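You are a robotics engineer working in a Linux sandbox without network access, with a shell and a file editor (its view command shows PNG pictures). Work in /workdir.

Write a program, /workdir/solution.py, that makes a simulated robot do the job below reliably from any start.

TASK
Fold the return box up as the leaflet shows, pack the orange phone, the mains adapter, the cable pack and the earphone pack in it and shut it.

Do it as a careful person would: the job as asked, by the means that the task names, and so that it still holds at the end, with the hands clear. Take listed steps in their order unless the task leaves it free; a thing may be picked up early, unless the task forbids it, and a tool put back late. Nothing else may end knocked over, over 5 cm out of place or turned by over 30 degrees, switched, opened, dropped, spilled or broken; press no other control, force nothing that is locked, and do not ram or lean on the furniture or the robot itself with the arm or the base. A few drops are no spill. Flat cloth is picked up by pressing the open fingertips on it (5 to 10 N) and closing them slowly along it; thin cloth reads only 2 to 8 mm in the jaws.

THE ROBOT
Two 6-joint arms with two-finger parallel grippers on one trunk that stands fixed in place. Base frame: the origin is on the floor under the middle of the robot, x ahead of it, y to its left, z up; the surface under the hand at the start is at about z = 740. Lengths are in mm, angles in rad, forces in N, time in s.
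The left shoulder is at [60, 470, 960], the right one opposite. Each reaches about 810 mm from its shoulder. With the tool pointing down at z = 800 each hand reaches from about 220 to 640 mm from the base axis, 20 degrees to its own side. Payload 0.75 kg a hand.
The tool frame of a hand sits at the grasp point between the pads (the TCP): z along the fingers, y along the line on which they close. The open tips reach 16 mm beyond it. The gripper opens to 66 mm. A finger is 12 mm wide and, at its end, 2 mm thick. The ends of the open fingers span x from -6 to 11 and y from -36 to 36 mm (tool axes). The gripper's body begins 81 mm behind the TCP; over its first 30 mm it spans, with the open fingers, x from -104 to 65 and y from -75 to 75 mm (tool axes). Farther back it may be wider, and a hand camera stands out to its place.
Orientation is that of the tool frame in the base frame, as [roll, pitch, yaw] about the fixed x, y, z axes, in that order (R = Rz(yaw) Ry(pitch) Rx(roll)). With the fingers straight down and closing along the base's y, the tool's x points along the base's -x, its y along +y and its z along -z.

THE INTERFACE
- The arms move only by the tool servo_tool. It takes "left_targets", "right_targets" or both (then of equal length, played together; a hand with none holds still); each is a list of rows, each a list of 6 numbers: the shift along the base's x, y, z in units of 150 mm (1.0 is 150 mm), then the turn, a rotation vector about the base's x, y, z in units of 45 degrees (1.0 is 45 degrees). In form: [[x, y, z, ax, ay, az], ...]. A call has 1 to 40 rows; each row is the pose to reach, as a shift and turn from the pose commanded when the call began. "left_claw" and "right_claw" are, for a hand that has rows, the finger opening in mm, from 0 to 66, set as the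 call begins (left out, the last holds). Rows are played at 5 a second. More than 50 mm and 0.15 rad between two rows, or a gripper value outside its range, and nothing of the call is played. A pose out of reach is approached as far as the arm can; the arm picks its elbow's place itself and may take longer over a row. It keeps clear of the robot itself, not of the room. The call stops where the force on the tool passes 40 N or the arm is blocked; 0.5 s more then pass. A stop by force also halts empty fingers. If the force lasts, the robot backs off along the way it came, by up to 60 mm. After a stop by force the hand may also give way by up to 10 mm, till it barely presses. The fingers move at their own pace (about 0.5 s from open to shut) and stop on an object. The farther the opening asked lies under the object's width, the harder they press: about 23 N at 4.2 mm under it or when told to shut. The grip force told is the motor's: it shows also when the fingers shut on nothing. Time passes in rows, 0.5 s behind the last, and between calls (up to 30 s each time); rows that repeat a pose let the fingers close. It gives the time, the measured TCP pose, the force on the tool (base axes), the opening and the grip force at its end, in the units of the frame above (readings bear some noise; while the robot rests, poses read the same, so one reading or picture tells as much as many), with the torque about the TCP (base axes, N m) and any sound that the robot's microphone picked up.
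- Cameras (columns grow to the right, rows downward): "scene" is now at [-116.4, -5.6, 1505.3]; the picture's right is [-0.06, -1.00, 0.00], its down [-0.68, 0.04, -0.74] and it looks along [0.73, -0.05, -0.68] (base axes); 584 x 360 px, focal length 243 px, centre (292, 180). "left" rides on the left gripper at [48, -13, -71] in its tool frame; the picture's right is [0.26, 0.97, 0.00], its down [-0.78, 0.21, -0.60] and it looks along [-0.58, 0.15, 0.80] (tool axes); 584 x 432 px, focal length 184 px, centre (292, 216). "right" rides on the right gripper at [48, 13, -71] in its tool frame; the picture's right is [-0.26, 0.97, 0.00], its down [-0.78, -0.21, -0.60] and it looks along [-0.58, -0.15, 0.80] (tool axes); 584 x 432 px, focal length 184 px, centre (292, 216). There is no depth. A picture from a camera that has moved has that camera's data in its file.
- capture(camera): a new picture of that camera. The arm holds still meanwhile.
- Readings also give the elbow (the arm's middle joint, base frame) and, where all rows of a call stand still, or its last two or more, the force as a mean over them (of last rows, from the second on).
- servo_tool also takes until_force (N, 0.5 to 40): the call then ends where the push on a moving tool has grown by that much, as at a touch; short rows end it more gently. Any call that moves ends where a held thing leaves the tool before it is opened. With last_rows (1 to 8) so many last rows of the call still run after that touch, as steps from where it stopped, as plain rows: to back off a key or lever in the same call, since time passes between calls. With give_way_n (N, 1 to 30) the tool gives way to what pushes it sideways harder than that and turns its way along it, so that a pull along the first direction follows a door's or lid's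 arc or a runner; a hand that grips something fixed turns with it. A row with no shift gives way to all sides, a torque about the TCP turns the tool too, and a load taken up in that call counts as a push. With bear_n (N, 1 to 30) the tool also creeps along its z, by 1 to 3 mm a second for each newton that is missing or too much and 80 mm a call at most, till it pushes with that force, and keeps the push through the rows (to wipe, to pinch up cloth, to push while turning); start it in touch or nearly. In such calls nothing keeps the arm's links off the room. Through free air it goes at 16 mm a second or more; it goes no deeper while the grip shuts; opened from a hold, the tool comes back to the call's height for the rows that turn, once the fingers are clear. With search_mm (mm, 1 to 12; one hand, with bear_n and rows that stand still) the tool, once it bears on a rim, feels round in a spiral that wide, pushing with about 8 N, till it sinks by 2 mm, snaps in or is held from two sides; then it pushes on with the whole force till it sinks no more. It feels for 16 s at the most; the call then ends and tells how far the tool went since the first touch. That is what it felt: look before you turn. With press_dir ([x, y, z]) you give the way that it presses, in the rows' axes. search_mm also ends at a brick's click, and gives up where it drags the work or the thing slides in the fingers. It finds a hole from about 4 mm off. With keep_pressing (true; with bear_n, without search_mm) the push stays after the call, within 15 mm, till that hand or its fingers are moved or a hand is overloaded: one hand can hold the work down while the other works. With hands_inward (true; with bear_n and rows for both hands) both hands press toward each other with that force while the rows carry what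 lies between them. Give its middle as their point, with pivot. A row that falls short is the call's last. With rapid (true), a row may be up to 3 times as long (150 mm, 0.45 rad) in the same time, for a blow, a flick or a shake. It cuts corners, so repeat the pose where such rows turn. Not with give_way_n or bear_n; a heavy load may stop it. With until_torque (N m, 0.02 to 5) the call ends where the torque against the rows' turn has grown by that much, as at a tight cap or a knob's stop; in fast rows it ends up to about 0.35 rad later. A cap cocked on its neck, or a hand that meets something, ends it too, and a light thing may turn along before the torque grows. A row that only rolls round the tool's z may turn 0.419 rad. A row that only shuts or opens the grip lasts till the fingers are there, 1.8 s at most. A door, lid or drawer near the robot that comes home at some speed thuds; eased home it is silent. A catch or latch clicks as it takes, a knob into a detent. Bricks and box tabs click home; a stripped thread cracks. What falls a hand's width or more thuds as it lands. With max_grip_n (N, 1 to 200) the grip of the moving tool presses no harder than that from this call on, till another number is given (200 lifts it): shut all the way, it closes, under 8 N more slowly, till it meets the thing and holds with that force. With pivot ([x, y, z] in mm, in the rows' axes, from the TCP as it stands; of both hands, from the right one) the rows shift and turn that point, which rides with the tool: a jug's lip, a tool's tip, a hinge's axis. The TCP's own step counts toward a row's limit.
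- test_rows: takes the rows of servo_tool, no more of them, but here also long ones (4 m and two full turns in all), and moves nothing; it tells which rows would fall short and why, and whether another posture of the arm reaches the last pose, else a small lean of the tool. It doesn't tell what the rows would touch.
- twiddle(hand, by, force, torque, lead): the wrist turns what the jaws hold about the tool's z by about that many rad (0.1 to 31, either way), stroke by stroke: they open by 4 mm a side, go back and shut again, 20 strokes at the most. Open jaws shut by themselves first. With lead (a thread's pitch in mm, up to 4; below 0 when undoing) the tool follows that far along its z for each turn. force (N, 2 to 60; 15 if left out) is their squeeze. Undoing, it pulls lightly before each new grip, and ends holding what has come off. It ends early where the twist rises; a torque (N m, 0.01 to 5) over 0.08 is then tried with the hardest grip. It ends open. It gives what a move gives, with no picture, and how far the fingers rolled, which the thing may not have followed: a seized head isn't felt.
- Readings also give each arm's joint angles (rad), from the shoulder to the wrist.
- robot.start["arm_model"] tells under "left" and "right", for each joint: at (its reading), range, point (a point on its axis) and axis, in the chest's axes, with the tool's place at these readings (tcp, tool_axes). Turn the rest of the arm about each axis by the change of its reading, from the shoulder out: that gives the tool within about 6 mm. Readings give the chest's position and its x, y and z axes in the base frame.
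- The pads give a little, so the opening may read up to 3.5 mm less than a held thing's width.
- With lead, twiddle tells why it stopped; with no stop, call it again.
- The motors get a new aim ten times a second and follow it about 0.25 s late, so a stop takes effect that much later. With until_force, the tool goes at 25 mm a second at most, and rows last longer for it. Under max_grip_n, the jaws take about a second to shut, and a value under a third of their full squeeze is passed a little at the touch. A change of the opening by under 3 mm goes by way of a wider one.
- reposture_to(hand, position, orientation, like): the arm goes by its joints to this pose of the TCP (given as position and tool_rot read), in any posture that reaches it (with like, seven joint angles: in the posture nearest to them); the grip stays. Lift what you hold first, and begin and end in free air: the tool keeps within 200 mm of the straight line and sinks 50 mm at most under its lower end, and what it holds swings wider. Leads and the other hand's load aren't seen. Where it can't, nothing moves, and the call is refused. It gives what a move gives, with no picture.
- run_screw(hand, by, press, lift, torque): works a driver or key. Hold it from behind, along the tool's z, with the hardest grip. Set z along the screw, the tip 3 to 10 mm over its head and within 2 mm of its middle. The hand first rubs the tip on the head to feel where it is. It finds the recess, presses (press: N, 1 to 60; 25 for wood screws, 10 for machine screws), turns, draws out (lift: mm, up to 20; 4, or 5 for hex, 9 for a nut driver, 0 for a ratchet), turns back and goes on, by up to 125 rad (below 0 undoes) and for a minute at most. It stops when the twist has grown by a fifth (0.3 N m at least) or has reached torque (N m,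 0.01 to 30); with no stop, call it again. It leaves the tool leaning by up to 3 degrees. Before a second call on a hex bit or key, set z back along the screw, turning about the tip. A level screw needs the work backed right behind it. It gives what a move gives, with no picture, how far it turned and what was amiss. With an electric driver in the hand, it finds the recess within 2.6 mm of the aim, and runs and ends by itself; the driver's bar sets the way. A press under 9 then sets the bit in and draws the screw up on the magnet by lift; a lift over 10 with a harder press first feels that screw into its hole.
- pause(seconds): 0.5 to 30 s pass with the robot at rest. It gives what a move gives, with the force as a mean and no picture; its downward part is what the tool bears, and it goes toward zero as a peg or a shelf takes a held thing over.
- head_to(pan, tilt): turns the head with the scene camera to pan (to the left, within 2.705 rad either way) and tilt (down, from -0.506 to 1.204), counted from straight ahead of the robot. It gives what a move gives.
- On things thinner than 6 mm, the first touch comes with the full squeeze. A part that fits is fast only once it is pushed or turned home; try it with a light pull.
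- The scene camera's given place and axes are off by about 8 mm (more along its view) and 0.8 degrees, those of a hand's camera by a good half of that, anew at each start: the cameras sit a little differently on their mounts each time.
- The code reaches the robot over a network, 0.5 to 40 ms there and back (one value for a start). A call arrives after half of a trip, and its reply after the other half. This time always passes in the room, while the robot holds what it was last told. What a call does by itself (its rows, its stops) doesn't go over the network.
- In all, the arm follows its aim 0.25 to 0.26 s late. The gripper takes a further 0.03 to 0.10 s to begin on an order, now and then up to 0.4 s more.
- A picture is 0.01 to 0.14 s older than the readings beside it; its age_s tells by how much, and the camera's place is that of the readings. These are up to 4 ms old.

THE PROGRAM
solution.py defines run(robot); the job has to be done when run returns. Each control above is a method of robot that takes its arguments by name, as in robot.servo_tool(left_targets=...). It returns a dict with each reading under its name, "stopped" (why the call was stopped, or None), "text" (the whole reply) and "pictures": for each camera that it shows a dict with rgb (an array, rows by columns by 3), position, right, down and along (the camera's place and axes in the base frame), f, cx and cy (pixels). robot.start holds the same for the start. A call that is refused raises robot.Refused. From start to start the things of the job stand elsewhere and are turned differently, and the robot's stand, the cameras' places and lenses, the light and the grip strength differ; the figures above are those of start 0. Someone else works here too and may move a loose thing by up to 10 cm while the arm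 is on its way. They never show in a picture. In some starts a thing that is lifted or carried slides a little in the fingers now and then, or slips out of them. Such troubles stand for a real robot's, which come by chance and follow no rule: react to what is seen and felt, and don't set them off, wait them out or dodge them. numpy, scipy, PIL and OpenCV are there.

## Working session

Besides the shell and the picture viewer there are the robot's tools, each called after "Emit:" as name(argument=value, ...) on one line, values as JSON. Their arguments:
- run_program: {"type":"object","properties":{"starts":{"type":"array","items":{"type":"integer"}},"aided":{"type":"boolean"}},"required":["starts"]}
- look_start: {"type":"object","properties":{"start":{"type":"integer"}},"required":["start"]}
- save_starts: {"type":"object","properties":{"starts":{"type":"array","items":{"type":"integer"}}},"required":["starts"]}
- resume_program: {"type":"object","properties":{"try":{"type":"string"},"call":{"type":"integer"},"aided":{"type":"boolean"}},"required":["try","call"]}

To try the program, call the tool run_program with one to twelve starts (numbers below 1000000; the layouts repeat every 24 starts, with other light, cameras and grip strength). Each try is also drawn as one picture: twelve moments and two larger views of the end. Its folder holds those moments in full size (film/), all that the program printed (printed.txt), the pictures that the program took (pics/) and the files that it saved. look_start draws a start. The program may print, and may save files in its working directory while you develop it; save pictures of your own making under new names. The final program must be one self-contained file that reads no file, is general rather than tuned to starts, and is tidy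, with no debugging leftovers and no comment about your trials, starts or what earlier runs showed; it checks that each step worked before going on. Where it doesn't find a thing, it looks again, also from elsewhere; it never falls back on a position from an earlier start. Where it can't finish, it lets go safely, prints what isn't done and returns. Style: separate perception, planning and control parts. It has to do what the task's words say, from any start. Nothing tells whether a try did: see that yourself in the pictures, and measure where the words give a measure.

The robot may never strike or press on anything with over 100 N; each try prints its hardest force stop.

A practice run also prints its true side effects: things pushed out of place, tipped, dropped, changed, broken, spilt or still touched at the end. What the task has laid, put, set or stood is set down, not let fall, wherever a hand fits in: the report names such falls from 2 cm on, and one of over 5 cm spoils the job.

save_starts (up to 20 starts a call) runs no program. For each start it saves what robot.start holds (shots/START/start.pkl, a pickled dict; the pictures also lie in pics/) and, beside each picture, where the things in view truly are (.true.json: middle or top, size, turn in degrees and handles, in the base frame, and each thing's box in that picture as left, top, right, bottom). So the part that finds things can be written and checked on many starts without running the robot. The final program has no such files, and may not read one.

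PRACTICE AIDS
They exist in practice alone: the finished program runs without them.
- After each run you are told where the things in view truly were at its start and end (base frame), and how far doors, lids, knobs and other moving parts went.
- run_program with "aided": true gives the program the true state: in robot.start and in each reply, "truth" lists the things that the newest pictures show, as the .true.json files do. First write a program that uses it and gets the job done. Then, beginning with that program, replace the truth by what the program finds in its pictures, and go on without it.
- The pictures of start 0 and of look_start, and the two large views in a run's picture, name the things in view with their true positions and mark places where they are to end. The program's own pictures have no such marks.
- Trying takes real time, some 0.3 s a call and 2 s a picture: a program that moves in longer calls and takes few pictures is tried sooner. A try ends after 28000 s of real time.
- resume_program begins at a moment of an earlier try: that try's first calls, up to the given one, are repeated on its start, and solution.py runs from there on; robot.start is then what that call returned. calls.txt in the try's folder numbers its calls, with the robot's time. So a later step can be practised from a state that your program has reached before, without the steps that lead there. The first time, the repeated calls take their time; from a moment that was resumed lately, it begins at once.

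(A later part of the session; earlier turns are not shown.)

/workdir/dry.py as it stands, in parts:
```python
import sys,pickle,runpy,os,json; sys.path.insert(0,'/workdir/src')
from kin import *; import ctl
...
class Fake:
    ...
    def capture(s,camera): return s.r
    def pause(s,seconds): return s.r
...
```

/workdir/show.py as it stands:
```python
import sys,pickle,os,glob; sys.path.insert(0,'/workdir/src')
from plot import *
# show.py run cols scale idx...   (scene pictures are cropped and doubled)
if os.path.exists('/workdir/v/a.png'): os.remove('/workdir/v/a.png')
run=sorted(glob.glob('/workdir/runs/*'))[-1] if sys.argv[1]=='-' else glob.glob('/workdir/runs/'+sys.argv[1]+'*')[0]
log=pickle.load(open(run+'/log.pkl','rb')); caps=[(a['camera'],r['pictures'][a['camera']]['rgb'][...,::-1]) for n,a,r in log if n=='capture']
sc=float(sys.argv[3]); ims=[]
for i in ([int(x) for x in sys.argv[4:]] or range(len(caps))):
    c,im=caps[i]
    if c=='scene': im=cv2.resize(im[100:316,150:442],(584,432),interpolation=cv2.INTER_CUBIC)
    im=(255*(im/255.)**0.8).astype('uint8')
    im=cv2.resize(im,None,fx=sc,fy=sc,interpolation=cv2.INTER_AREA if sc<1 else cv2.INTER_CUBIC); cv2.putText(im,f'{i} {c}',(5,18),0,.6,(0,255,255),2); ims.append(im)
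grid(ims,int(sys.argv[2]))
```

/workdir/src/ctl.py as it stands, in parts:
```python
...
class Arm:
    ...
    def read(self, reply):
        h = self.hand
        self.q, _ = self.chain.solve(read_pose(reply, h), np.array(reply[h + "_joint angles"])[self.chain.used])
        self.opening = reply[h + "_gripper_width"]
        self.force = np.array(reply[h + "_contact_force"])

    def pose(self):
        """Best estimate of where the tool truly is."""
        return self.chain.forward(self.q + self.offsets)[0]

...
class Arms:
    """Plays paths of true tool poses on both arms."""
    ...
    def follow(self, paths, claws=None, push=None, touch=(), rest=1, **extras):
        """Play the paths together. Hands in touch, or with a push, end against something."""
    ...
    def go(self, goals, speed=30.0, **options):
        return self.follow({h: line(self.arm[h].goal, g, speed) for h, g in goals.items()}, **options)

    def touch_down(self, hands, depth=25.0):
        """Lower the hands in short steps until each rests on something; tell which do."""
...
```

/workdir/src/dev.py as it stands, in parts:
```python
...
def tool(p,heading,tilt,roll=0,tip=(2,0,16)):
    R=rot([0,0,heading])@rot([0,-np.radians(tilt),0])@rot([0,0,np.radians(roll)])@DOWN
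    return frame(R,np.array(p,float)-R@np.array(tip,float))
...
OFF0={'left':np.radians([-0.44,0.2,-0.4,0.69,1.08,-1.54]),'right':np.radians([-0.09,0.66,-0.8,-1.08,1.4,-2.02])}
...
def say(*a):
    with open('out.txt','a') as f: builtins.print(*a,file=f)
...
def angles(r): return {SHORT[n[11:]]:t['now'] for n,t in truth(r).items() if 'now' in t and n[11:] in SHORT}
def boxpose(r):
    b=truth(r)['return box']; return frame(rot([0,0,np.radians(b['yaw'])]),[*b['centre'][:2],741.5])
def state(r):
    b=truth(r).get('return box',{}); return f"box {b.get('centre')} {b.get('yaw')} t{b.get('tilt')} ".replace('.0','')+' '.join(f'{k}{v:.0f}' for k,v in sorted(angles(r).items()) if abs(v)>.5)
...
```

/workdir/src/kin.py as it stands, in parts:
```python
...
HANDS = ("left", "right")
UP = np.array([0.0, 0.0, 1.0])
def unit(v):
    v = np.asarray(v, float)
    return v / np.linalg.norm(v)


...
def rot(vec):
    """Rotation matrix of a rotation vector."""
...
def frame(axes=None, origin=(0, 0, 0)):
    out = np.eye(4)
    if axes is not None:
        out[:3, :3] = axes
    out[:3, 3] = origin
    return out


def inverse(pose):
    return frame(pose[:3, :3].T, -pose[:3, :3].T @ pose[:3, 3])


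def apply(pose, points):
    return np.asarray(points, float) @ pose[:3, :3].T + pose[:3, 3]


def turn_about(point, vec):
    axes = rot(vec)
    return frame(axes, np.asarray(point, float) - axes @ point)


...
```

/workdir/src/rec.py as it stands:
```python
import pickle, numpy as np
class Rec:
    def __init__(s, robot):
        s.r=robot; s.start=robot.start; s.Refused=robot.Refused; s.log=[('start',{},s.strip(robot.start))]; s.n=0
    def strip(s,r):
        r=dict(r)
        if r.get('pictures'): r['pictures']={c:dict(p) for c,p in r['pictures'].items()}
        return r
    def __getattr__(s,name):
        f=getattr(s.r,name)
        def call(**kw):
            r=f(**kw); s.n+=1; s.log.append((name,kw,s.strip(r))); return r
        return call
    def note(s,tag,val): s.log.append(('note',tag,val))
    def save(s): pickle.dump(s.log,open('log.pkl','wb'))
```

Emit:
run_program(starts=[0], aided=true)

```text
start 0: the program ran to its end; ended at 37 s after 33 calls; force stops 0; side effects: rb box lid is still touched; picture: runs/019_start0/film.png
truly, at the start (base frame, mm): return box middle [408.0, 26.0, 741.0], turned 165.0 degrees; orange phone middle [404.0, 377.0, 748.0], turned 114.0 degrees; return box inside top [408.0, 24.0, 743.0], turned 165.0 degrees; mains adapter middle [635.0, 276.0, 751.0], turned 11.0 degrees; cable pack middle [383.0, -351.0, 750.0], turned -24.0 degrees; earphone pack middle [629.0, -350.0, 749.0], turned 174.0 degrees; return box right front ear middle [314.0, 154.0, 741.0], turned to -0.0 degrees (shut 90.0, open 0.0); return box right side middle [288.0, 57.0, 741.0], turned to 0.0 degrees (shut 90.0, open 0.0); return box front wall middle [433.0, 122.0, 741.0], turned to -0.0 degrees (shut 90.0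, open 0.0); return box wall top middle [440.0, 149.0, 741.0], turned to -0.0 degrees (shut 90.0, open 0.0); return box inner wall middle [447.0, 175.0, 741.0], turned to -0.0 degrees (shut 90.0, open 0.0); return box lid middle [359.0, -160.0, 741.0], turned to -0.0 degrees (shut 90.0, open 0.0); return box right lid wing middle [249.0, -134.0, 741.0], turned to 0.0 degrees (shut 90.0, open 0.0); return box lid flap middle [337.0, -246.0, 741.0], turned to 0.0 degrees (shut 90.0, open 0.0); return box right back ear middle [264.0, -38.0, 741.0], turned to 0.0 degrees (shut 90.0, open 0.0); return box back wall middle [383.0, -70.0, 741.0], turned to -0.0 degrees (shut 90.0, open 0.0)
truly, at the end (base frame, mm): return box middle [412.0, 41.0, 741.0], turned 165.0 degrees; orange phone middle [404.0, 377.0, 748.0], turned 114.0 degrees; return box inside top [411.0, 39.0, 743.0], turned 165.0 degrees; mains adapter middle [635.0, 276.0, 751.0], turned 11.0 degrees; cable pack middle [383.0, -351.0, 750.0], turned -24.0 degrees; earphone pack middle [629.0, -350.0, 749.0], turned 174.0 degrees; return box lid middle [363.0, -145.0, 741.0], turned to 0.0 degrees (shut 90.0, open 0.0); return box lid flap middle [341.0, -231.0, 742.0], turned to 0.2 degrees (shut 90.0, open 0.0); return box back wall middle [387.0, -55.0, 741.0], turned to -0.0 degrees (shut 90.0, open 0.0); return box right lid wing middle [253.0, -120.0, 742.0], turned to 0.5 degrees (shut 90.0, open 0.0); return box left lid wing middle [472.0, -177.0, 742.0], turned to 0.8 degrees (shut 90.0, open 0.0); return box right back ear middle [268.0, -23.0, 742.0], turned to 0.1 degrees (shut 90.0, open 0.0); return box left back ear middle [507.0, -85.0, 742.0], turned to 0.0 degrees (shut 90.0, open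 0.0); return box right side middle [292.0, 72.0, 742.0], turned to 0.1 degrees (shut 90.0, open 0.0); return box left side middle [532.0, 10.0, 742.0], turned to 0.0 degrees (shut 90.0, open 0.0); return box front wall middle [437.0, 136.0, 741.0], turned to 0.0 degrees (shut 90.0, open 0.0)
truly, parts that move: return box right front ear turns from 90 (shut) to 0 (open) degrees: -0 at the start, -0 to -0 on the way, -0 at the end; return box right side turns from 90 (shut) to 0 (open) degrees: 0 at the start, 0 to 0.1 on the way, 0.1 at the end; return box front wall turns from 90 (shut) to 0 (open) degrees: -0 at the start, -0 to -0 on the way, 0 at the end; return box wall top turns from 90 (shut) to 0 (open) degrees: -0 at the start, -0 to -0 on the way, -0 at the end; return box inner wall turns from 90 (shut) to 0 (open) degrees: -0 at the start, -0 to -0 on the way, -0 at the end; return box lid turns from 90 (shut) to 0 (open) degrees: -0 at the start, -0 to 0.1 on the way, 0 at the end; return box right lid wing turns from 90 (shut) to 0 (open) degrees: 0 at the start, 0 to 0.5 on the way, 0.5 at the end; return box lid flap turns from 90 (shut) to 0 (open) degrees: 0 at the start, 0 to 0.4 on the way, 0.2 at the end
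```

```bash
cd /workdir; cat $(ls -d runs/* | tail -1)/out.txt; python show.py - 2 0.8
```

```text
c tip [ -0.5 305.9  -2. ] F [ 4.2  6.5 14.1] hold 150.3 [ 11.4 -11.4  10.6]  box [410, 23, 742] 165 t0 
press10 tip [ -0.7 306.5  -2.6] F [ 2.7  2.8 12.3] hold 149.1 [ 4.7 -4.  12. ]  box [409, 25, 742] 165 t0 
drag6 tip [ -0.8 306.6  -2.7] F [ 2.3  2.6 13.2] hold 151.8 [  8.7 -15.7  16.1]  box [408, 22, 742] 165 t0 
drag10 tip [ -0.7 306.6  -2.7] F [ 2.   3.5 13.1] hold 157.9 [  6.  -16.7  15. ]  box [408, 21, 742] 165 t0 
drag16 tip [ -0.7 306.6  -2.7] F [ 2.7  3.7 13.8] hold 168.9 [  6.8 -17.2  12.9]  box [408, 21, 742] 165 t0 
press18 tip [ -1.  306.8  -3.3] F [ 1.2 -2.6 14.2] hold 148.3 [-11.1  14.3   3. ]  box [411, 40, 742] 166 t0 
drag6 tip [ -1.  306.9  -3.3] F [ 1.  -3.1 14.4] hold 153.5 [  9.2 -15.8  15.7]  box [412, 34, 742] 166 t0 LW1
drag10 tip [ -1.  307.   -3.3] F [ 0.8 -2.8 15.5] hold 161.1 [  5.9 -13.9  15. ]  box [410, 27, 742] 166 t0 LW1
drag16 tip [ -1.  306.9  -3.3] F [ 0.7 -3.6 15.5] hold 169.5 [  7.9 -17.9  13.5]  box [406, 22, 742] 165 t0 LW1
press24 tip [ -1.  307.2  -3.7] F [ 2.4 -5.1 20.5] hold 146.5 [-2.3  6.   3.4]  box [411, 41, 742] 166 t0 LW1
drag6 tip [ -1.1 307.2  -3.9] F [ 2.7 -4.4 22. ] hold 154.0 [ 10.2 -14.8  16.5]  box [413, 33, 742] 166 t0 LW1
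drag10 tip [ -1.  307.2  -3.9] F [ 2.8 -4.5 22.3] hold 161.6 [  7.1 -16.1  13.6]  box [409, 26, 742] 165 t0 LW1
drag16 tip [ -1.  307.2  -3.9] F [ 3.5 -4.9 22.1] hold 169.8 [  9.7 -18.2  13.2]  box [407, 22, 742] 165 t0 LW1
```

```bash
cd /workdir; cat > solution.py <<'E'
import sys; sys.path.insert(0,'/workdir/src')
from dev import *
@wrap
def run(robot):
    A=Arms(robot)
    for h in HANDS: A[h].offsets=OFF0[h]; A[h].goal=A[h].pose()
    B=frame(rot([0,0,np.radians(165.3)]),[408,26,741.5])
    def rep(t):
        say(t,*[f"{h[0]} {apply(inverse(B)@A[h].pose(),A[h].contact)} F {(B[:3,:3].T@A[h].force).round()}" for h in HANDS],(A.reply['stopped'] or '')[:30],state(A.reply))
    X,Y=B[:3,0],B[:3,1]
    S={'left':1,'right':-1}; R={}
    for h,hd,t in (('left',-104.7,25),('right',75.3,44)):
        R[h]=tool([0,0,0],np.radians(hd),t)[:3,:3]
        A[h].contact=np.array([9,np.sign(R[h][:,1]@X*S[h])*33,16])
    dz={h:0 for h in HANDS}
    def G(h,x,z,roll=-7):
        Q=rot(-Y*np.radians(roll*S[h]))@rot(X*np.radians(.55*max(roll+5,0)*(h=='right')))@R[h]
        return frame(Q,apply(B,[S[h]*x,-8*S[h],z+dz[h]])-Q@A[h].contact)
    def T(h,t,m):
        a=np.radians(t); e=np.array([99+48.6*np.cos(a)+1.5*np.sin(a),48.6*np.sin(a)-1.5*np.cos(a)])
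        roll=min(np.degrees(np.arcsin((e[1]-m-1.5)/66)),np.interp(t,[35,65],[20,0])); r=np.radians(roll-4.5)
        return G(h,*(e+m*np.array([np.sin(r),-np.cos(r)])),roll)
    def F(h,t,N): return -S[h]*X*N-UP*np.interp(t,[0,15],[1,3])
    A.go({h:G(h,154,80) for h in HANDS}); A.go({h:G(h,154,22) for h in HANDS},speed=12)
    t0=0
    for top,N in ((20,9),(32,9),(50,8)):
        A.go({h:G(h,154,6) for h in HANDS},speed=6)
        L=A.touch_down(HANDS,depth=18)
        for h in L: dz[h]+=A[h].pose()[2,3]-G(h,154,-1.5)[2,3]
        m=min(49.6*np.sin(np.radians(t0)),10); ns=[1,2,4,N]
        A.follow({h:[G(h,x,-1.5) for x in np.linspace(152.5,99+48.6*np.cos(np.radians(t0)),4)] for h in HANDS},push={h:[-S[h]*X*n-UP*2 for n in ns] for h in HANDS}); rep('in')
        for ts in np.array_split(np.arange(t0+3,top+1,3),3):
            A.follow({h:[T(h,t,m) for t in ts] for h in HANDS},push={h:[F(h,t,N) for t in ts] for h in HANDS},rest=0); rep(int(ts[-1]))
        ts=np.arange(top-4,max(top-25,0),-4)
        A.follow({h:[T(h,t,m) for t in ts] for h in HANDS},touch=HANDS)
        A.go({h:G(h,155,14) for h in HANDS},speed=6); rep('rel')
        an=angles(A.reply); t0=min(an.get('LS',0),an.get('RS',0))
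    robot.capture(camera='scene')
    if t0<15: return
    B=boxpose(A.reply); X,Y=B[:3,0],B[:3,1]
    H=lambda z:tool(apply(B,[-45,20,z]),np.radians(75.3),45,0,(9,0,16))
    A.go({'right':G('right',150,70)}); A.go({'right':H(70)}); A.go({'right':H(10)},speed=10); A.touch_down(['right'])
    def U(t):
        a=np.radians(t); e=np.array([99+49.6*np.cos(a)+1.5*np.sin(a),49.6*np.sin(a)-1.5*np.cos(a)])
        return G('left',*(e-10*(np.array([.08,1]) if t<85 else np.array([np.cos(a),np.sin(a)]))),0)
    def FU(t): a=np.radians(t); return 5*(-X*np.sin(a)+UP*np.cos(a))
    last=t0
    for top in (70,90,105,120,135,150):
        ts=np.arange(max(last-25,t0),top+1,5)
        A.follow({'left':[U(t) for t in ts],'right':[]},push={'left':[FU(t) for t in ts],'right':-16*UP+X*3},rest=2); rep(f'top{top}')
        A.follow({'left':[U(t) for t in np.arange(top,max(top-56,t0),-5)]},touch=['left']); last=top
        say('back',angles(A.reply).get('RS'),angles(robot.pause(seconds=5)).get('RS'),A['left'].force.round())
    for i in range(3): say(angles(robot.pause(seconds=30)).get('RS'))
E
python dry.py 0 2>&1 | tail -4
```

```text
left min [ 0.8  0.1  1.5 -0.   0.3 -1.6] max [1.  0.7 1.9 0.8 1.4 0.8] last [ 1.   0.5  1.9  0.7  0.4 -1.5] minabs q4 0.34
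right min [ 0.6  0.2  1.1 -0.   0.3 -1.3] max [0.9 1.  1.5 1.  1.5 0.8] last [ 0.6  1.   1.1  1.   0.7 -1.3] minabs q4 0.35
65 calls
```

Emit:
run_program(starts=[0], aided=true)

```text
start 0: the program ran to its end; ended at 231 s after 83 calls; force stops 0; side effects: rb box is still touched; rb box right side is still touched; picture: runs/020_start0/film.png
truly, at the start (base frame, mm): return box middle [408.0, 26.0, 741.0], turned 165.0 degrees; orange phone middle [404.0, 377.0, 748.0], turned 114.0 degrees; return box inside top [408.0, 24.0, 743.0], turned 165.0 degrees; mains adapter middle [635.0, 276.0, 751.0], turned 11.0 degrees; cable pack middle [383.0, -351.0, 750.0], turned -24.0 degrees; earphone pack middle [629.0, -350.0, 749.0], turned 174.0 degrees; return box right front ear middle [314.0, 154.0, 741.0], turned to -0.0 degrees (shut 90.0, open 0.0); return box right side middle [288.0, 57.0, 741.0], turned to 0.0 degrees (shut 90.0, open 0.0); return box front wall middle [433.0, 122.0, 741.0], turned to -0.0 degrees (shut 90.0, open 0.0); return box wall top middle [440.0, 149.0, 741.0], turned to -0.0 degrees (shut 90.0, open 0.0); return box inner wall middle [447.0, 175.0, 741.0], turned to -0.0 degrees (shut 90.0, open 0.0); return box lid middle [359.0, -160.0, 741.0], turned to -0.0 degrees (shut 90.0, open 0.0); return box right lid wing middle [249.0, -134.0, 741.0], turned to 0.0 degrees (shut 90.0, open 0.0); return box lid flap middle [337.0, -246.0, 741.0], turned to 0.0 degrees (shut 90.0, open 0.0); return box right back ear middle [264.0, -38.0, 741.0], turned to 0.0 degrees (shut 90.0, open 0.0); return box back wall middle [383.0, -70.0, 741.0], turned to -0.0 degrees (shut 90.0, open 0.0)
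truly, at the end (base frame, mm): return box middle [406.0, 18.0, 741.0], turned 166.0 degrees; orange phone middle [404.0, 377.0, 748.0], turned 114.0 degrees; return box inside top [406.0, 17.0, 743.0], turned 166.0 degrees; mains adapter middle [635.0, 276.0, 751.0], turned 11.0 degrees; cable pack middle [383.0, -351.0, 750.0], turned -24.0 degrees; earphone pack middle [629.0, -350.0, 749.0], turned 174.0 degrees; return box right side middle [312.0, 42.0, 766.0], turned to 93.5 degrees (shut 90.0, open 0.0); return box left side middle [522.0, -11.0, 754.0], turned to 31.9 degrees (shut 90.0, open 0.0); return box back wall middle [382.0, -77.0, 741.0], turned to 0.1 degrees (shut 90.0, open 0.0); return box left back ear middle [498.0, -106.0, 754.0], turned to 0.0 degrees (shut 90.0, open 0.0); return box right front ear middle [331.0, 140.0, 766.0], turned to -10.3 degrees (shut 90.0, open 0.0); return box right back ear middle [283.0, -51.0, 766.0], turned to -10.3 degrees (shut 90.0, open 0.0); return box front wall middle [430.0, 114.0, 742.0], turned to 0.0 degrees (shut 90.0, open 0.0); return box left front ear middle [547.0, 86.0, 754.0], turned to -0.0 degrees (shut 90.0, open 0.0); return box wall top middle [437.0, 141.0, 742.0], turned to -0.0 degrees (shut 90.0, open 0.0); return box lid middle [359.0, -168.0, 742.0], turned to -0.1 degrees (shut 90.0, open 0.0)
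truly, parts that move: return box right front ear turns from 90 (shut) to 0 (open) degrees: -0 at the start, -26.5 to -0 on the way, -10.3 at the end; return box right side turns from 90 (shut) to 0 (open) degrees: 0 at the start, 0 to 146.6 on the way, 93.5 at the end; return box front wall turns from 90 (shut) to 0 (open) degrees: -0 at the start, -0 to 0.1 on the way, 0 at the end; return box wall top turns from 90 (shut) to 0 (open) degrees: -0 at the start, -0 to -0 on the way, -0 at the end; return box inner wall turns from 90 (shut) to 0 (open) degrees: -0 at the start, -0 to -0 on the way, -0 at the end; return box lid turns from 90 (shut) to 0 (open) degrees: -0 at the start, -0.1 to -0 on the way, -0.1 at the end; return box right lid wing turns from 90 (shut) to 0 (open) degrees: 0 at the start, 0 to 0 on the way, 0 at the end; return box lid flap turns from 90 (shut) to 0 (open) degrees: 0 at the start, 0 to 0 on the way, 0 at the end
```

```bash
cd /workdir; cat $(ls -d runs/* | tail -1)/out.txt
```

```text
in l [149.8  -8.5  -2.5] F [ 25. -10.  13.] r [-142.4    7.6   -0.8] F [-21. -11.  -7.]  box [405, 26, 742] 165 t0 
6 l [146.2  -7.6   0.9] F [23. -6.  8.] r [-146.1   11.6    1.8] F [-21.  -9.  -7.]  box [408, 22, 741] 165 t0 LS4 RS4
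12 l [145.5  -7.8   6. ] F [23. -8.  9.] r [-146.2   11.8    6.5] F [-22.  -9.  -6.]  box [408, 22, 741] 165 t0 LS10 RS10
18 l [144.   -8.1  10.6] F [24. -8.  9.] r [-145.4   13.5   11.2] F [-22. -11.  -6.]  box [408, 21, 741] 164 t0 LS15 RS16
rel l [154.3  -7.7  13.1] F [-9.  7. -6.] r [-155.1    8.2   13.6] F [11. 12.  4.]  box [410, 23, 741] 165 t0 
in l [150.2  -7.5  -2.5] F [ 28. -11.  15.] r [-141.9    9.2   -1. ] F [-22. -11.  -6.]  box [404, 23, 742] 165 t0 
12 l [146.   -8.2   5.7] F [23. -6.  6.] r [-145.3   13.1    6.7] F [-22.  -9.  -6.]  box [407, 21, 741] 164 t0 LS10 RS10
21 l [144.1  -8.1  13.5] F [23. -7.  9.] r [-144.1   13.    13.6] F [-21. -11.  -5.]  box [407, 20, 741] 164 t0 LS18 RS20
30 l [140.4  -7.8  20.5] F [24. -8. 10.] r [-142.6   12.1   21.6] F [-20. -11.  -4.]  box [408, 21, 741] 165 t0 LS28 RS29
rel l [154.6  -6.4  13.5] F [-9.  6. -6.] r [-155.1    8.1   12.9] F [11. 11.  4.]  box [412, 20, 742] 165 t0 LS7 RS8
in l [149.5  -8.1  -2.5] F [24. -9. 13.] r [-141.     4.6    1.6] F [-20. -12.  -7.]  box [403, 20, 741] 166 t0 LS11 RS8
21 l [144.9  -7.4   7.3] F [23. -7.  9.] r [-144.2   10.9    9.4] F [-19. -10.  -5.]  box [406, 15, 741] 165 t0 LS20 RS21
36 l [140.1  -7.7  19.4] F [23. -7.  9.] r [-140.1   11.7   21. ] F [-17. -12.  -4.]  box [406, 15, 741] 165 t0 LS35 RS36
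48 l [125.1 -11.7  28.2] F [-6.  7. -3.] r [-124.     4.7   36. ] F [-10.  -8.  -1.]  box [413, 18, 741] 165 t0 LS70 RS50
rel l [155.7  -9.   13.3] F [-10.   6.  -5.] r [-155.1    7.5   12.9] F [11. 11.  4.]  box [405, 17, 742] 166 t0 LS32 RS16
top70 l [110.9  -4.6  37.5] F [14. -5.  4.] r [-80.8  18.2   1. ] F [ 1.  5. 14.]  box [407, 17, 741] 166 t0 LS32 RS75
back 35.9 35.9 [ 2. -2.  2.]
top90 l [96.8 -8.7 37.7] F [15. -6.  3.] r [-80.8  17.9   1.1] F [-1.  3. 14.]  box [407, 18, 741] 166 t0 LS32 RS92
back 45.9 45.9 [ 3. -3.  4.]
top105 l [85.4 -7.8 36.4] F [14. -5.  4.] r [-80.6  17.7   1. ] F [-1.  1. 14.]  box [407, 18, 741] 166 t0 LS32 RS109
back 55.2 55.2 [ 8. -9. -5.]
top120 l [74.7 -9.4 33.6] F [11. -3.  5.] r [-80.6  17.6   1. ] F [-1.  2. 14.]  box [407, 18, 741] 166 t0 LS32 RS125
back 64.2 64.1 [ 8. -9. -5.]
top135 l [ 69.6 -10.7  26.9] F [14. -7.  7.] r [-80.5  17.6   1.1] F [-2.  1. 14.]  box [407, 18, 741] 166 t0 LS32 RBE-4 RFE-4 RS136
back 78.2 77.3 [  9. -10.  -5.]
top150 l [64.6 -9.3 21.3] F [ 19. -11.  14.] r [-80.6  17.6   1.1] F [-2.  0. 13.]  box [407, 18, 741] 166 t0 LS32 RBE-26 RFE-26 RS147
back 93.1 92.0 [  9. -10.  -4.]
92.2
92.9
93.5
```

```bash
cd /workdir; cat > src/rec.py <<'E'
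import pickle, os, glob, numpy as np
class Rec:
    """Logs all calls; if /workdir/resume.txt says 'run n', the first n calls are answered from that run's log."""
    def __init__(s, robot):
        s.r=robot; s.start=robot.start; s.Refused=robot.Refused; s.n=0; s.old=[]
        if os.path.exists('/workdir/resume.txt'):
            run,n=open('/workdir/resume.txt').read().split()
            log=[l for l in pickle.load(open(glob.glob('/workdir/runs/'+run+'*')[0]+'/log.pkl','rb')) if l[0]!='note']
            s.start=log[0][2]; s.old=log[1:int(n)+1]
        s.log=[('start',{},s.strip(s.start))]
    def strip(s,r):
        r=dict(r)
        if r.get('pictures'): r['pictures']={c:dict(p) for c,p in r['pictures'].items()}
        return r
    def __getattr__(s,name):
        f=getattr(s.r,name)
        def call(**kw):
            if s.n<len(s.old):
                assert s.old[s.n][0]==name,(s.n,name); kw,r=s.old[s.n][1:]
            else: r=f(**kw)
            s.n+=1; s.log.append((name,kw,s.strip(r))); return r
        return call
    def note(s,tag,val): s.log.append(('note',tag,val))
    def save(s): pickle.dump(s.log,open('log.pkl','wb'))
E
python - <<'E'
import sys,pickle; sys.path.insert(0,'src')
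from dev import *
log=pickle.load(open('runs/020_start0/log.pkl','rb'))
print([(i,l[0][0],round(angles(l[2]).get('RS',-1))) for i,l in enumerate(log) if i>58])
s=open('solution.py').read()
s=s.replace("(70,90,105,120,135,150)","(70,90,105,120)")
i=s.index("    for i in range(3): say(")
s=s[:i]+"""    def cycle(top,wait):
        ts=np.arange(60,top+1,5)
        A.follow({'left':[U(t) for t in ts],'right':[]},push={'left':[FU(t) for t in ts],'right':-16*UP+X*3},rest=2); r=A.reply; f0=B[:3,:3].T@A['left'].force
        if wait: r=robot.pause(seconds=wait)
        A.follow({'left':[U(t) for t in np.arange(top,40,-5)]},touch=['left'])
        say('cycle',top,wait,angles(r).get('RS'),f0,B[:3,:3].T@r['left_contact_force'],'->',angles(A.reply).get('RS'))
    say('----')
    cycle(120,0); cycle(120,0); cycle(120,10); cycle(120,30); cycle(120,0)
    for low in (35,8):
        A.go({'left':G('left',135,70,0)}); A.go({'left':G('left',90,70,0)}); A.go({'left':G('left',92,38,0)},speed=10)
        ts=np.arange(85,low-1,-7)
        A.follow({'left':[G('left',99+40*np.cos(np.radians(t))-5*np.sin(np.radians(t)),40*np.sin(np.radians(t))+2,0) for t in ts]},touch=['left'],rest=3); rep('open')
        A.follow({'left':[G('left',99+40*np.cos(np.radians(t))-5*np.sin(np.radians(t)),40*np.sin(np.radians(t))+2,0) for t in list(ts[::-1])+[95]]}); rep('rel')
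    say(angles(robot.pause(seconds=30)).get('RS'),angles(robot.pause(seconds=30)))
"""
open('solution.py','w').write(s)
E
```

```text
[(59, 's', 16), (60, 's', 16), (61, 's', 16), (62, 's', 16), (63, 's', 75), (64, 's', 36), (65, 'p', 36), (66, 's', 92), (67, 's', 46), (68, 'p', 46), (69, 's', 109), (70, 's', 55), (71, 'p', 55), (72, 's', 125), (73, 's', 64), (74, 'p', 64), (75, 's', 136), (76, 's', 78), (77, 'p', 77), (78, 's', 147), (79, 's', 93), (80, 'p', 92), (81, 'p', 92), (82, 'p', 93), (83, 'p', 94)]
```

```bash
cd /workdir; echo "020 74" > resume.txt
```

```text
(no output)
```

Emit:
resume_program(try="020_start0", call=74, aided=true)

```text
start 0: the program ran to its end; ended at 277 s after 24 calls; force stops 0; side effects: rb box is still touched; picture: runs/021_start0/film.png
truly, at the start (base frame, mm): return box middle [408.0, 26.0, 741.0], turned 165.0 degrees; orange phone middle [404.0, 377.0, 748.0], turned 114.0 degrees; return box inside top [408.0, 24.0, 743.0], turned 165.0 degrees; mains adapter middle [635.0, 276.0, 751.0], turned 11.0 degrees; cable pack middle [383.0, -351.0, 750.0], turned -24.0 degrees; earphone pack middle [629.0, -350.0, 749.0], turned 174.0 degrees; return box right front ear middle [314.0, 154.0, 741.0], turned to -0.0 degrees (shut 90.0, open 0.0); return box right side middle [288.0, 57.0, 741.0], turned to 0.0 degrees (shut 90.0, open 0.0); return box front wall middle [433.0, 122.0, 741.0], turned to -0.0 degrees (shut 90.0, open 0.0); return box wall top middle [440.0, 149.0, 741.0], turned to -0.0 degrees (shut 90.0, open 0.0); return box inner wall middle [447.0, 175.0, 741.0], turned to -0.0 degrees (shut 90.0, open 0.0); return box lid middle [359.0, -160.0, 741.0], turned to -0.0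 degrees (shut 90.0, open 0.0); return box right lid wing middle [249.0, -134.0, 741.0], turned to 0.0 degrees (shut 90.0, open 0.0); return box lid flap middle [337.0, -246.0, 741.0], turned to 0.0 degrees (shut 90.0, open 0.0); return box right back ear middle [264.0, -38.0, 741.0], turned to 0.0 degrees (shut 90.0, open 0.0); return box back wall middle [383.0, -70.0, 741.0], turned to -0.0 degrees (shut 90.0, open 0.0)
truly, at the end (base frame, mm): return box middle [406.0, 19.0, 741.0], turned 166.0 degrees; orange phone middle [404.0, 377.0, 748.0], turned 114.0 degrees; return box inside top [405.0, 17.0, 743.0], turned 166.0 degrees; mains adapter middle [635.0, 276.0, 751.0], turned 11.0 degrees; cable pack middle [383.0, -351.0, 750.0], turned -24.0 degrees; earphone pack middle [629.0, -350.0, 749.0], turned 174.0 degrees; return box left side middle [522.0, -11.0, 754.0], turned to 31.8 degrees (shut 90.0, open 0.0); return box right side middle [290.0, 48.0, 755.0], turned to 32.9 degrees (shut 90.0, open 0.0); return box back wall middle [381.0, -77.0, 741.0], turned to 0.1 degrees (shut 90.0, open 0.0); return box left back ear middle [498.0, -106.0, 754.0], turned to 0.0 degrees (shut 90.0, open 0.0); return box right front ear middle [314.0, 145.0, 755.0], turned to -0.0 degrees (shut 90.0, open 0.0); return box front wall middle [430.0, 114.0, 742.0], turned to 0.0 degrees (shut 90.0, open 0.0); return box right back ear middle [266.0, -47.0, 755.0], turned to -0.0 degrees (shut 90.0, open 0.0); return box wall top middle [437.0, 141.0, 742.0], turned to -0.0 degrees (shut 90.0, open 0.0); return box left front ear middle [546.0, 86.0, 754.0], turned to -0.0 degrees (shut 90.0, open 0.0); return box inner wall middle [444.0, 168.0, 742.0], turned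 to -0.0 degrees (shut 90.0, open 0.0)
truly, parts that move: return box right front ear turns from 90 (shut) to 0 (open) degrees: -0 at the start, -0 to -0 on the way, -0 at the end; return box right side turns from 90 (shut) to 0 (open) degrees: 0 at the start, 0 to 128.5 on the way, 32.9 at the end; return box front wall turns from 90 (shut) to 0 (open) degrees: -0 at the start, -0 to 0.1 on the way, 0 at the end; return box wall top turns from 90 (shut) to 0 (open) degrees: -0 at the start, -0 to -0 on the way, -0 at the end; return box inner wall turns from 90 (shut) to 0 (open) degrees: -0 at the start, -0 to -0 on the way, -0 at the end; return box lid turns from 90 (shut) to 0 (open) degrees: -0 at the start, -0.1 to -0 on the way, -0.1 at the end; return box right lid wing turns from 90 (shut) to 0 (open) degrees: 0 at the start, 0 to 0 on the way, 0 at the end; return box lid flap turns from 90 (shut) to 0 (open) degrees: 0 at the start, 0 to 0 on the way, 0 at the end
```

```bash
cd /workdir; rm resume.txt; sed -n '/----/,$p' $(ls -d runs/* | tail -1)/out.txt
```

```text
----
cycle 120 0 123.8 [13.7 -5.4  3.7] [13.7 -5.4  3.7] -> 67.4
cycle 120 0 123.4 [14.9 -4.8  2.6] [14.9 -4.8  2.6] -> 69.2
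cycle 120 10 127.9 [13.7 -6.9  3.1] [ 7.  -2.9  2.9] -> 75.5
cycle 120 30 128.5 [13.1 -5.5  3.2] [ 3.3 -0.5  2.4] -> 76.1
cycle 120 0 126.8 [14.1 -7.   4.2] [14.1 -7.   4.2] -> 76.1
open l [124.1  -7.7  26.9] F [-7.  5. -0.] r [-79.9  17.3   1.1] F [-2.  1. 14.]  box [407, 18, 741] 166 t0 LS32 RS42
rel l [90.3 -9.  39.7] F [11. -7.  2.] r [-79.9  17.3   1.1] F [-2.  1. 15.]  box [407, 18, 741] 166 t0 LS32 RS61
open l [135.5  -8.8   6.5] F [-5.  2.  5.] r [-79.8  17.3   1.1] F [-1.  1. 14.]  box [406, 18, 741] 166 t0 LS32 RS10
rel l [91.3 -9.3 38.6] F [12. -7.  2.] r [-79.8  17.1   1.1] F [-1.  1. 15.]  box [406, 18, 741] 166 t0 LS32 RS33
32.8 {'LS': 31.8, 'RS': 32.9, 'BW': 0.1, 'LBE': 0.0, 'RFE': -0.0, 'FW': 0.0, 'RBE': -0.0, 'WT': -0.0, 'LFE': -0.0, 'IW': -0.0}
```

```bash
cd /workdir; head -3 runs/021_start0/calls.txt; tail -2 runs/021_start0/calls.txt
cat > src/blank.py <<'E'
from kin import *

TABLE_Z = 740.0
HALF_CARD = 1.5
CREASE_RATE = 1.85      # N mm for each rad and each mm of crease
CREASE_KEEPS = 0.6      # the part of a held fold that stays
CREASE_PLAY = 15.0      # degrees that a crease bends without taking a set
EX, EY = np.eye(3)[:2]
SIDES = {"near": 1, "far": -1}


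class Panel:
    """One panel of the blank, in the flat blank's frame: x to the near side, y to the lid."""

    def __init__(self, parent, hinge, outward, outline):
        self.parent = parent
        self.hinge = np.array([*hinge, 0.0])
        self.outward = np.array([*outward, 0.0])
        self.axis = np.cross(self.outward, UP)
        self.outline = np.array(outline, float)
        corners = np.c_[self.outline, np.zeros(len(outline))] - self.hinge
        self.length = float((corners @ self.outward).max())
        self.width = float(np.ptp(corners @ self.axis))


def both_halves(half):
    return half + [(-x, y) for x, y in reversed(half)]


def cut_blank():
    panels = {
        "base": Panel(None, (0, 0), (0, 1), both_halves([(99, -74), (99, 74)])),
        "front wall": Panel("base", (0, -74), (0, -1), both_halves([(100.5, -123), (100.5, -74)])),
        "wall top": Panel("front wall", (0, -123), (0, -1), both_halves([(96.5, -130), (96.5, -123)])),
        "inner wall": Panel("wall top", (0, -130), (0, -1), both_halves([(94, -176.3), (96.5, -130)])),
        "back wall": Panel("base", (0, 74), (0, 1), both_halves([(99, 74), (99, 123)])),
        "lid": Panel("back wall", (0, 123), (0, 1), both_halves([(94.5, 123), (94.5, 261)])),
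        "flap": Panel("lid", (0, 261), (0, 1), both_halves([(89.5, 261), (78.5, 301)])),
    }
    parts = {
        "side": ("base", (99, 0), (1, 0), [(99, -70.75), (148.6, -70.75), (148.6, 70.75), (99, 70.75)]),
        "front ear": ("side", (124, -70.75), (0, -1),
                      [(102.3, -129.7), (136.5, -129.7), (147, -109), (147, -70.75), (102.3, -70.75)]),
        "back ear": ("side", (124, 70.75), (0, 1),
                     [(102.3, 70.75), (147, 70.75), (147, 107.5), (136.5, 126.7), (102.3, 126.7)]),
        "wing": ("lid", (94.5, 192), (1, 0), [(94.5, 129.5), (103, 132), (111, 137.5), (118, 145), (124, 153.5),
                                              (136, 174), (136, 238.5), (94.5, 254)]),
    }
    for side, sign in SIDES.items():
        for name, (parent, hinge, outward, outline) in parts.items():
            flip = np.array([sign, 1])
            parent = f"{side} side" if parent == "side" else parent
            panels[f"{side} {name}"] = Panel(parent, flip * hinge, flip * outward, (flip * np.array(outline))[::sign])
    return panels


PANELS = cut_blank()


def folded(angles):
    """For each panel, the frame that takes its flat points to where the angles (degrees) put them."""
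    frames = {"base": np.eye(4)}
    for name, panel in PANELS.items():
        if panel.parent:
            turn = panel.axis * np.radians(angles.get(name, 0.0))
            frames[name] = frames[panel.parent] @ turn_about(panel.hinge, turn)
    return frames


def crease_torque(name, angle, rest):
    """N mm that it takes to bring a crease to this angle."""
    bend = np.clip(angle - rest, 0, max(CREASE_PLAY, 0.45 * angle))
    return CREASE_RATE * PANELS[name].width * np.radians(bend)
E
cat > src/plan.py <<'E'
from blank import *

SHOULDERS = {"left": np.array([60.0, 470.0, 960.0]), "right": np.array([60.0, -470.0, 960.0])}
TIP_Z, TIP_X, TIP_HALF_WIDTH = 16.0, 4.0, 5.0
PAD_SPLAY = 4.5
WIDE = 66.0


class Stance:
    """A fingertip's place, the hand's lean and its push, all in the blank's frame.

    lean gives the degrees by which the hand leans toward x and toward y; the fingers close at right
    angles to across. With finger, tip is the pad's end of the finger that lies in that direction.
    """

    def __init__(self, tip, lean, across, finger=None, opening=0.0, push=(0, 0, 0), lowest=False):
        self.tip, self.lean, self.across = np.array(tip, float), np.array(lean, float), np.array(across, float)
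        self.finger, self.opening, self.push, self.lowest = finger, opening, np.array(push, float), lowest

    def but(self, shift=(0, 0, 0), **changes):
        other = Stance(**{**vars(self), **changes})
        other.tip = other.tip + shift
        return other

    def pose(self, place, hand):
        """The tool's pose in the base frame, with the blank's frame at place."""
        axes, tip = place[:3, :3], apply(place, self.tip)
        z = -unit(axes @ np.r_[np.tan(np.radians(self.lean)), 1.0])
        y = unit(np.cross(z, axes @ self.across))
        if (axes @ self.across)[:2] @ (SHOULDERS[hand] - tip)[:2] < 0:
            y = -y
        x = np.cross(y, z)
        point = np.array([TIP_X, 0.0, TIP_Z])
        if self.lowest:
            point[0] -= TIP_HALF_WIDTH * np.sign(x[2])
        if self.finger is not None:
            point[1] = self.opening / 2 * np.sign(y @ axes @ self.finger)
        tool = np.c_[x, y, z]
        return frame(tool, tip - tool @ point)


def lean_of(outward, ramp, along):
    """Lean of a hand that tips outward by ramp and, about its closing line, by the vector along."""
    return outward[:2] * ramp + np.degrees(np.arctan(np.tan(np.radians(along)) / np.cos(np.radians(ramp))))


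def hold_stance(x, y, lean, press=0.0):
    """Both open fingertips on a flat panel."""
    return Stance((x, y, HALF_CARD), lean, EY, opening=WIDE, push=-press * UP, lowest=True)


def edge_stance(name, shift, angle, margin, ramp, along, push=(0, 0, 0), reach=None):
    """The outer finger's pad behind the free edge of a panel whose parent lies flat, margin past its tip."""
    panel, a = PANELS[name], np.radians(angle)
    radial = np.cos(a) * panel.outward + np.sin(a) * UP
    behind = np.sin(a) * panel.outward - np.cos(a) * UP
    edge = panel.hinge + shift + (reach or panel.length) * radial + HALF_CARD * behind
    slope = np.radians(ramp + PAD_SPLAY)
    pad = np.sin(slope) * panel.outward + np.cos(slope) * UP
    tip = edge - margin * (pad if a + slope < np.pi / 2 else radial)
    return Stance(tip, lean_of(panel.outward, ramp, np.array(along, float)), panel.axis, panel.outward, WIDE, push, True)


def prise_stances(name, shift, along, top, margin=0.0, squeeze=8.0):
    """Raise a flat panel by the pad's hold on its edge, while the other finger keeps its parent down."""
    panel, stances = PANELS[name], []
    for angle in np.arange(3.0, top + 1, 3.0):
        rise = (panel.length - 1) * np.sin(np.radians(angle)) - margin - 2 * HALF_CARD
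        ramp = -min(np.degrees(np.arcsin(rise / WIDE)), 20.0)
        push = -panel.outward * squeeze - UP * min(3.0, 1 + angle / 7)
        stances.append(edge_stance(name, shift, angle, margin, ramp, along(ramp), push, panel.length - 1))
    return stances


def sweep_stances(name, shift, along, rest, top, ramp=0.0):
    """Push a raised panel on from its rest angle to top."""
    panel, stances = PANELS[name], []
    for angle in np.r_[np.arange(rest - 6, top - 2, 6.0), top]:
        margin = min(10.0, panel.length * np.sin(np.radians(rest)) - 4)
        a = np.radians(angle)
        push = (np.cos(a) * UP - np.sin(a) * panel.outward) * crease_torque(name, angle, rest) / (panel.length - margin)
        stances.append(edge_stance(name, shift, angle, margin, ramp, along, push))
    return stances


def ear_stances(name, angles, top, lean):
    """The shut fingers swing an ear inward about its upright crease."""
    panel, side = PANELS[name], PANELS[name].parent
    sign, rest, stances = np.sign(panel.hinge[0]), angles[name], []
    spot = np.array([sign * 126.0, panel.hinge[1], 0.0]) + panel.outward * 44
    for angle in np.r_[rest - 14, np.arange(rest - 4, top - 3, 8.0), top]:
        force = crease_torque(name, angle, rest) / 44
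        give = np.degrees(force * np.cos(np.radians(angle)) * 40 / (CREASE_RATE * PANELS[side].width))
        place = folded({**angles, name: angle, side: angles[side] + give})[name]
        normal = place[:3, 2]
        stances.append(Stance(apply(place, spot) - normal * 11, lean, EY, push=normal * force))
    return stances
E
cat > src/clash.py <<'E'
from plan import *
import cv2
def boxpts(x,y,z,n=12):
    g=[np.linspace(a,b,max(2,int(abs(b-a)/n)+1)) for a,b in (x,y,z)]
    return np.array(np.meshgrid(*g)).reshape(3,-1).T
BODY=np.r_[boxpts((-40,25),(-75,75),(-111,-81)),boxpts((-104,-40),(-30,30),(-155,-100)),boxpts((25,66),(-35,35),(-108,-72)),boxpts((-30,30),(-35,35),(-200,-111))]
def fingers(w,top=16):
    P=[]
    for z in np.arange(top,-75,-4):
        t=np.interp(z,[-70,-40,-20,-5,16],[29,22.5,14,8,2]); x0=np.interp(z,[-62,-40,16],[-32,-23,-1]); x1=np.interp(z,[-62,-40,16],[30,19,9]); g=(16-z)*.078
        for s in(1,-1):
            for y in(g,max(t,g+2)): P+=[(x,s*(w/2+y),z) for x in np.linspace(x0,x1,4)]
    return np.array(P)
def panel_gap(pts,angles):
    best=(1e9,'')
    for n,F in folded(angles).items():
        p=apply(inverse(F),pts); poly=PANELS[n].outline.astype('f4'); lo,hi=poly.min(0),poly.max(0)
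        d=np.linalg.norm(np.c_[np.maximum(np.maximum(lo-p[:,:2],p[:,:2]-hi),0),p[:,2]],axis=1).min()-1.5
        best=min(best,(round(d),n))
    return best
def hand_gap(T1,w1,T2,w2):
    from scipy.spatial import cKDTree
    return cKDTree(apply(T1,np.r_[BODY,fingers(w1)])).query(apply(T2,np.r_[BODY,fingers(w2)]))[0].min()
E
```

```text
1 4.4 s servo_tool
2 6.2 s servo_tool
3 7.5 s servo_tool
97 246.3 s pause
98 276.8 s pause
```

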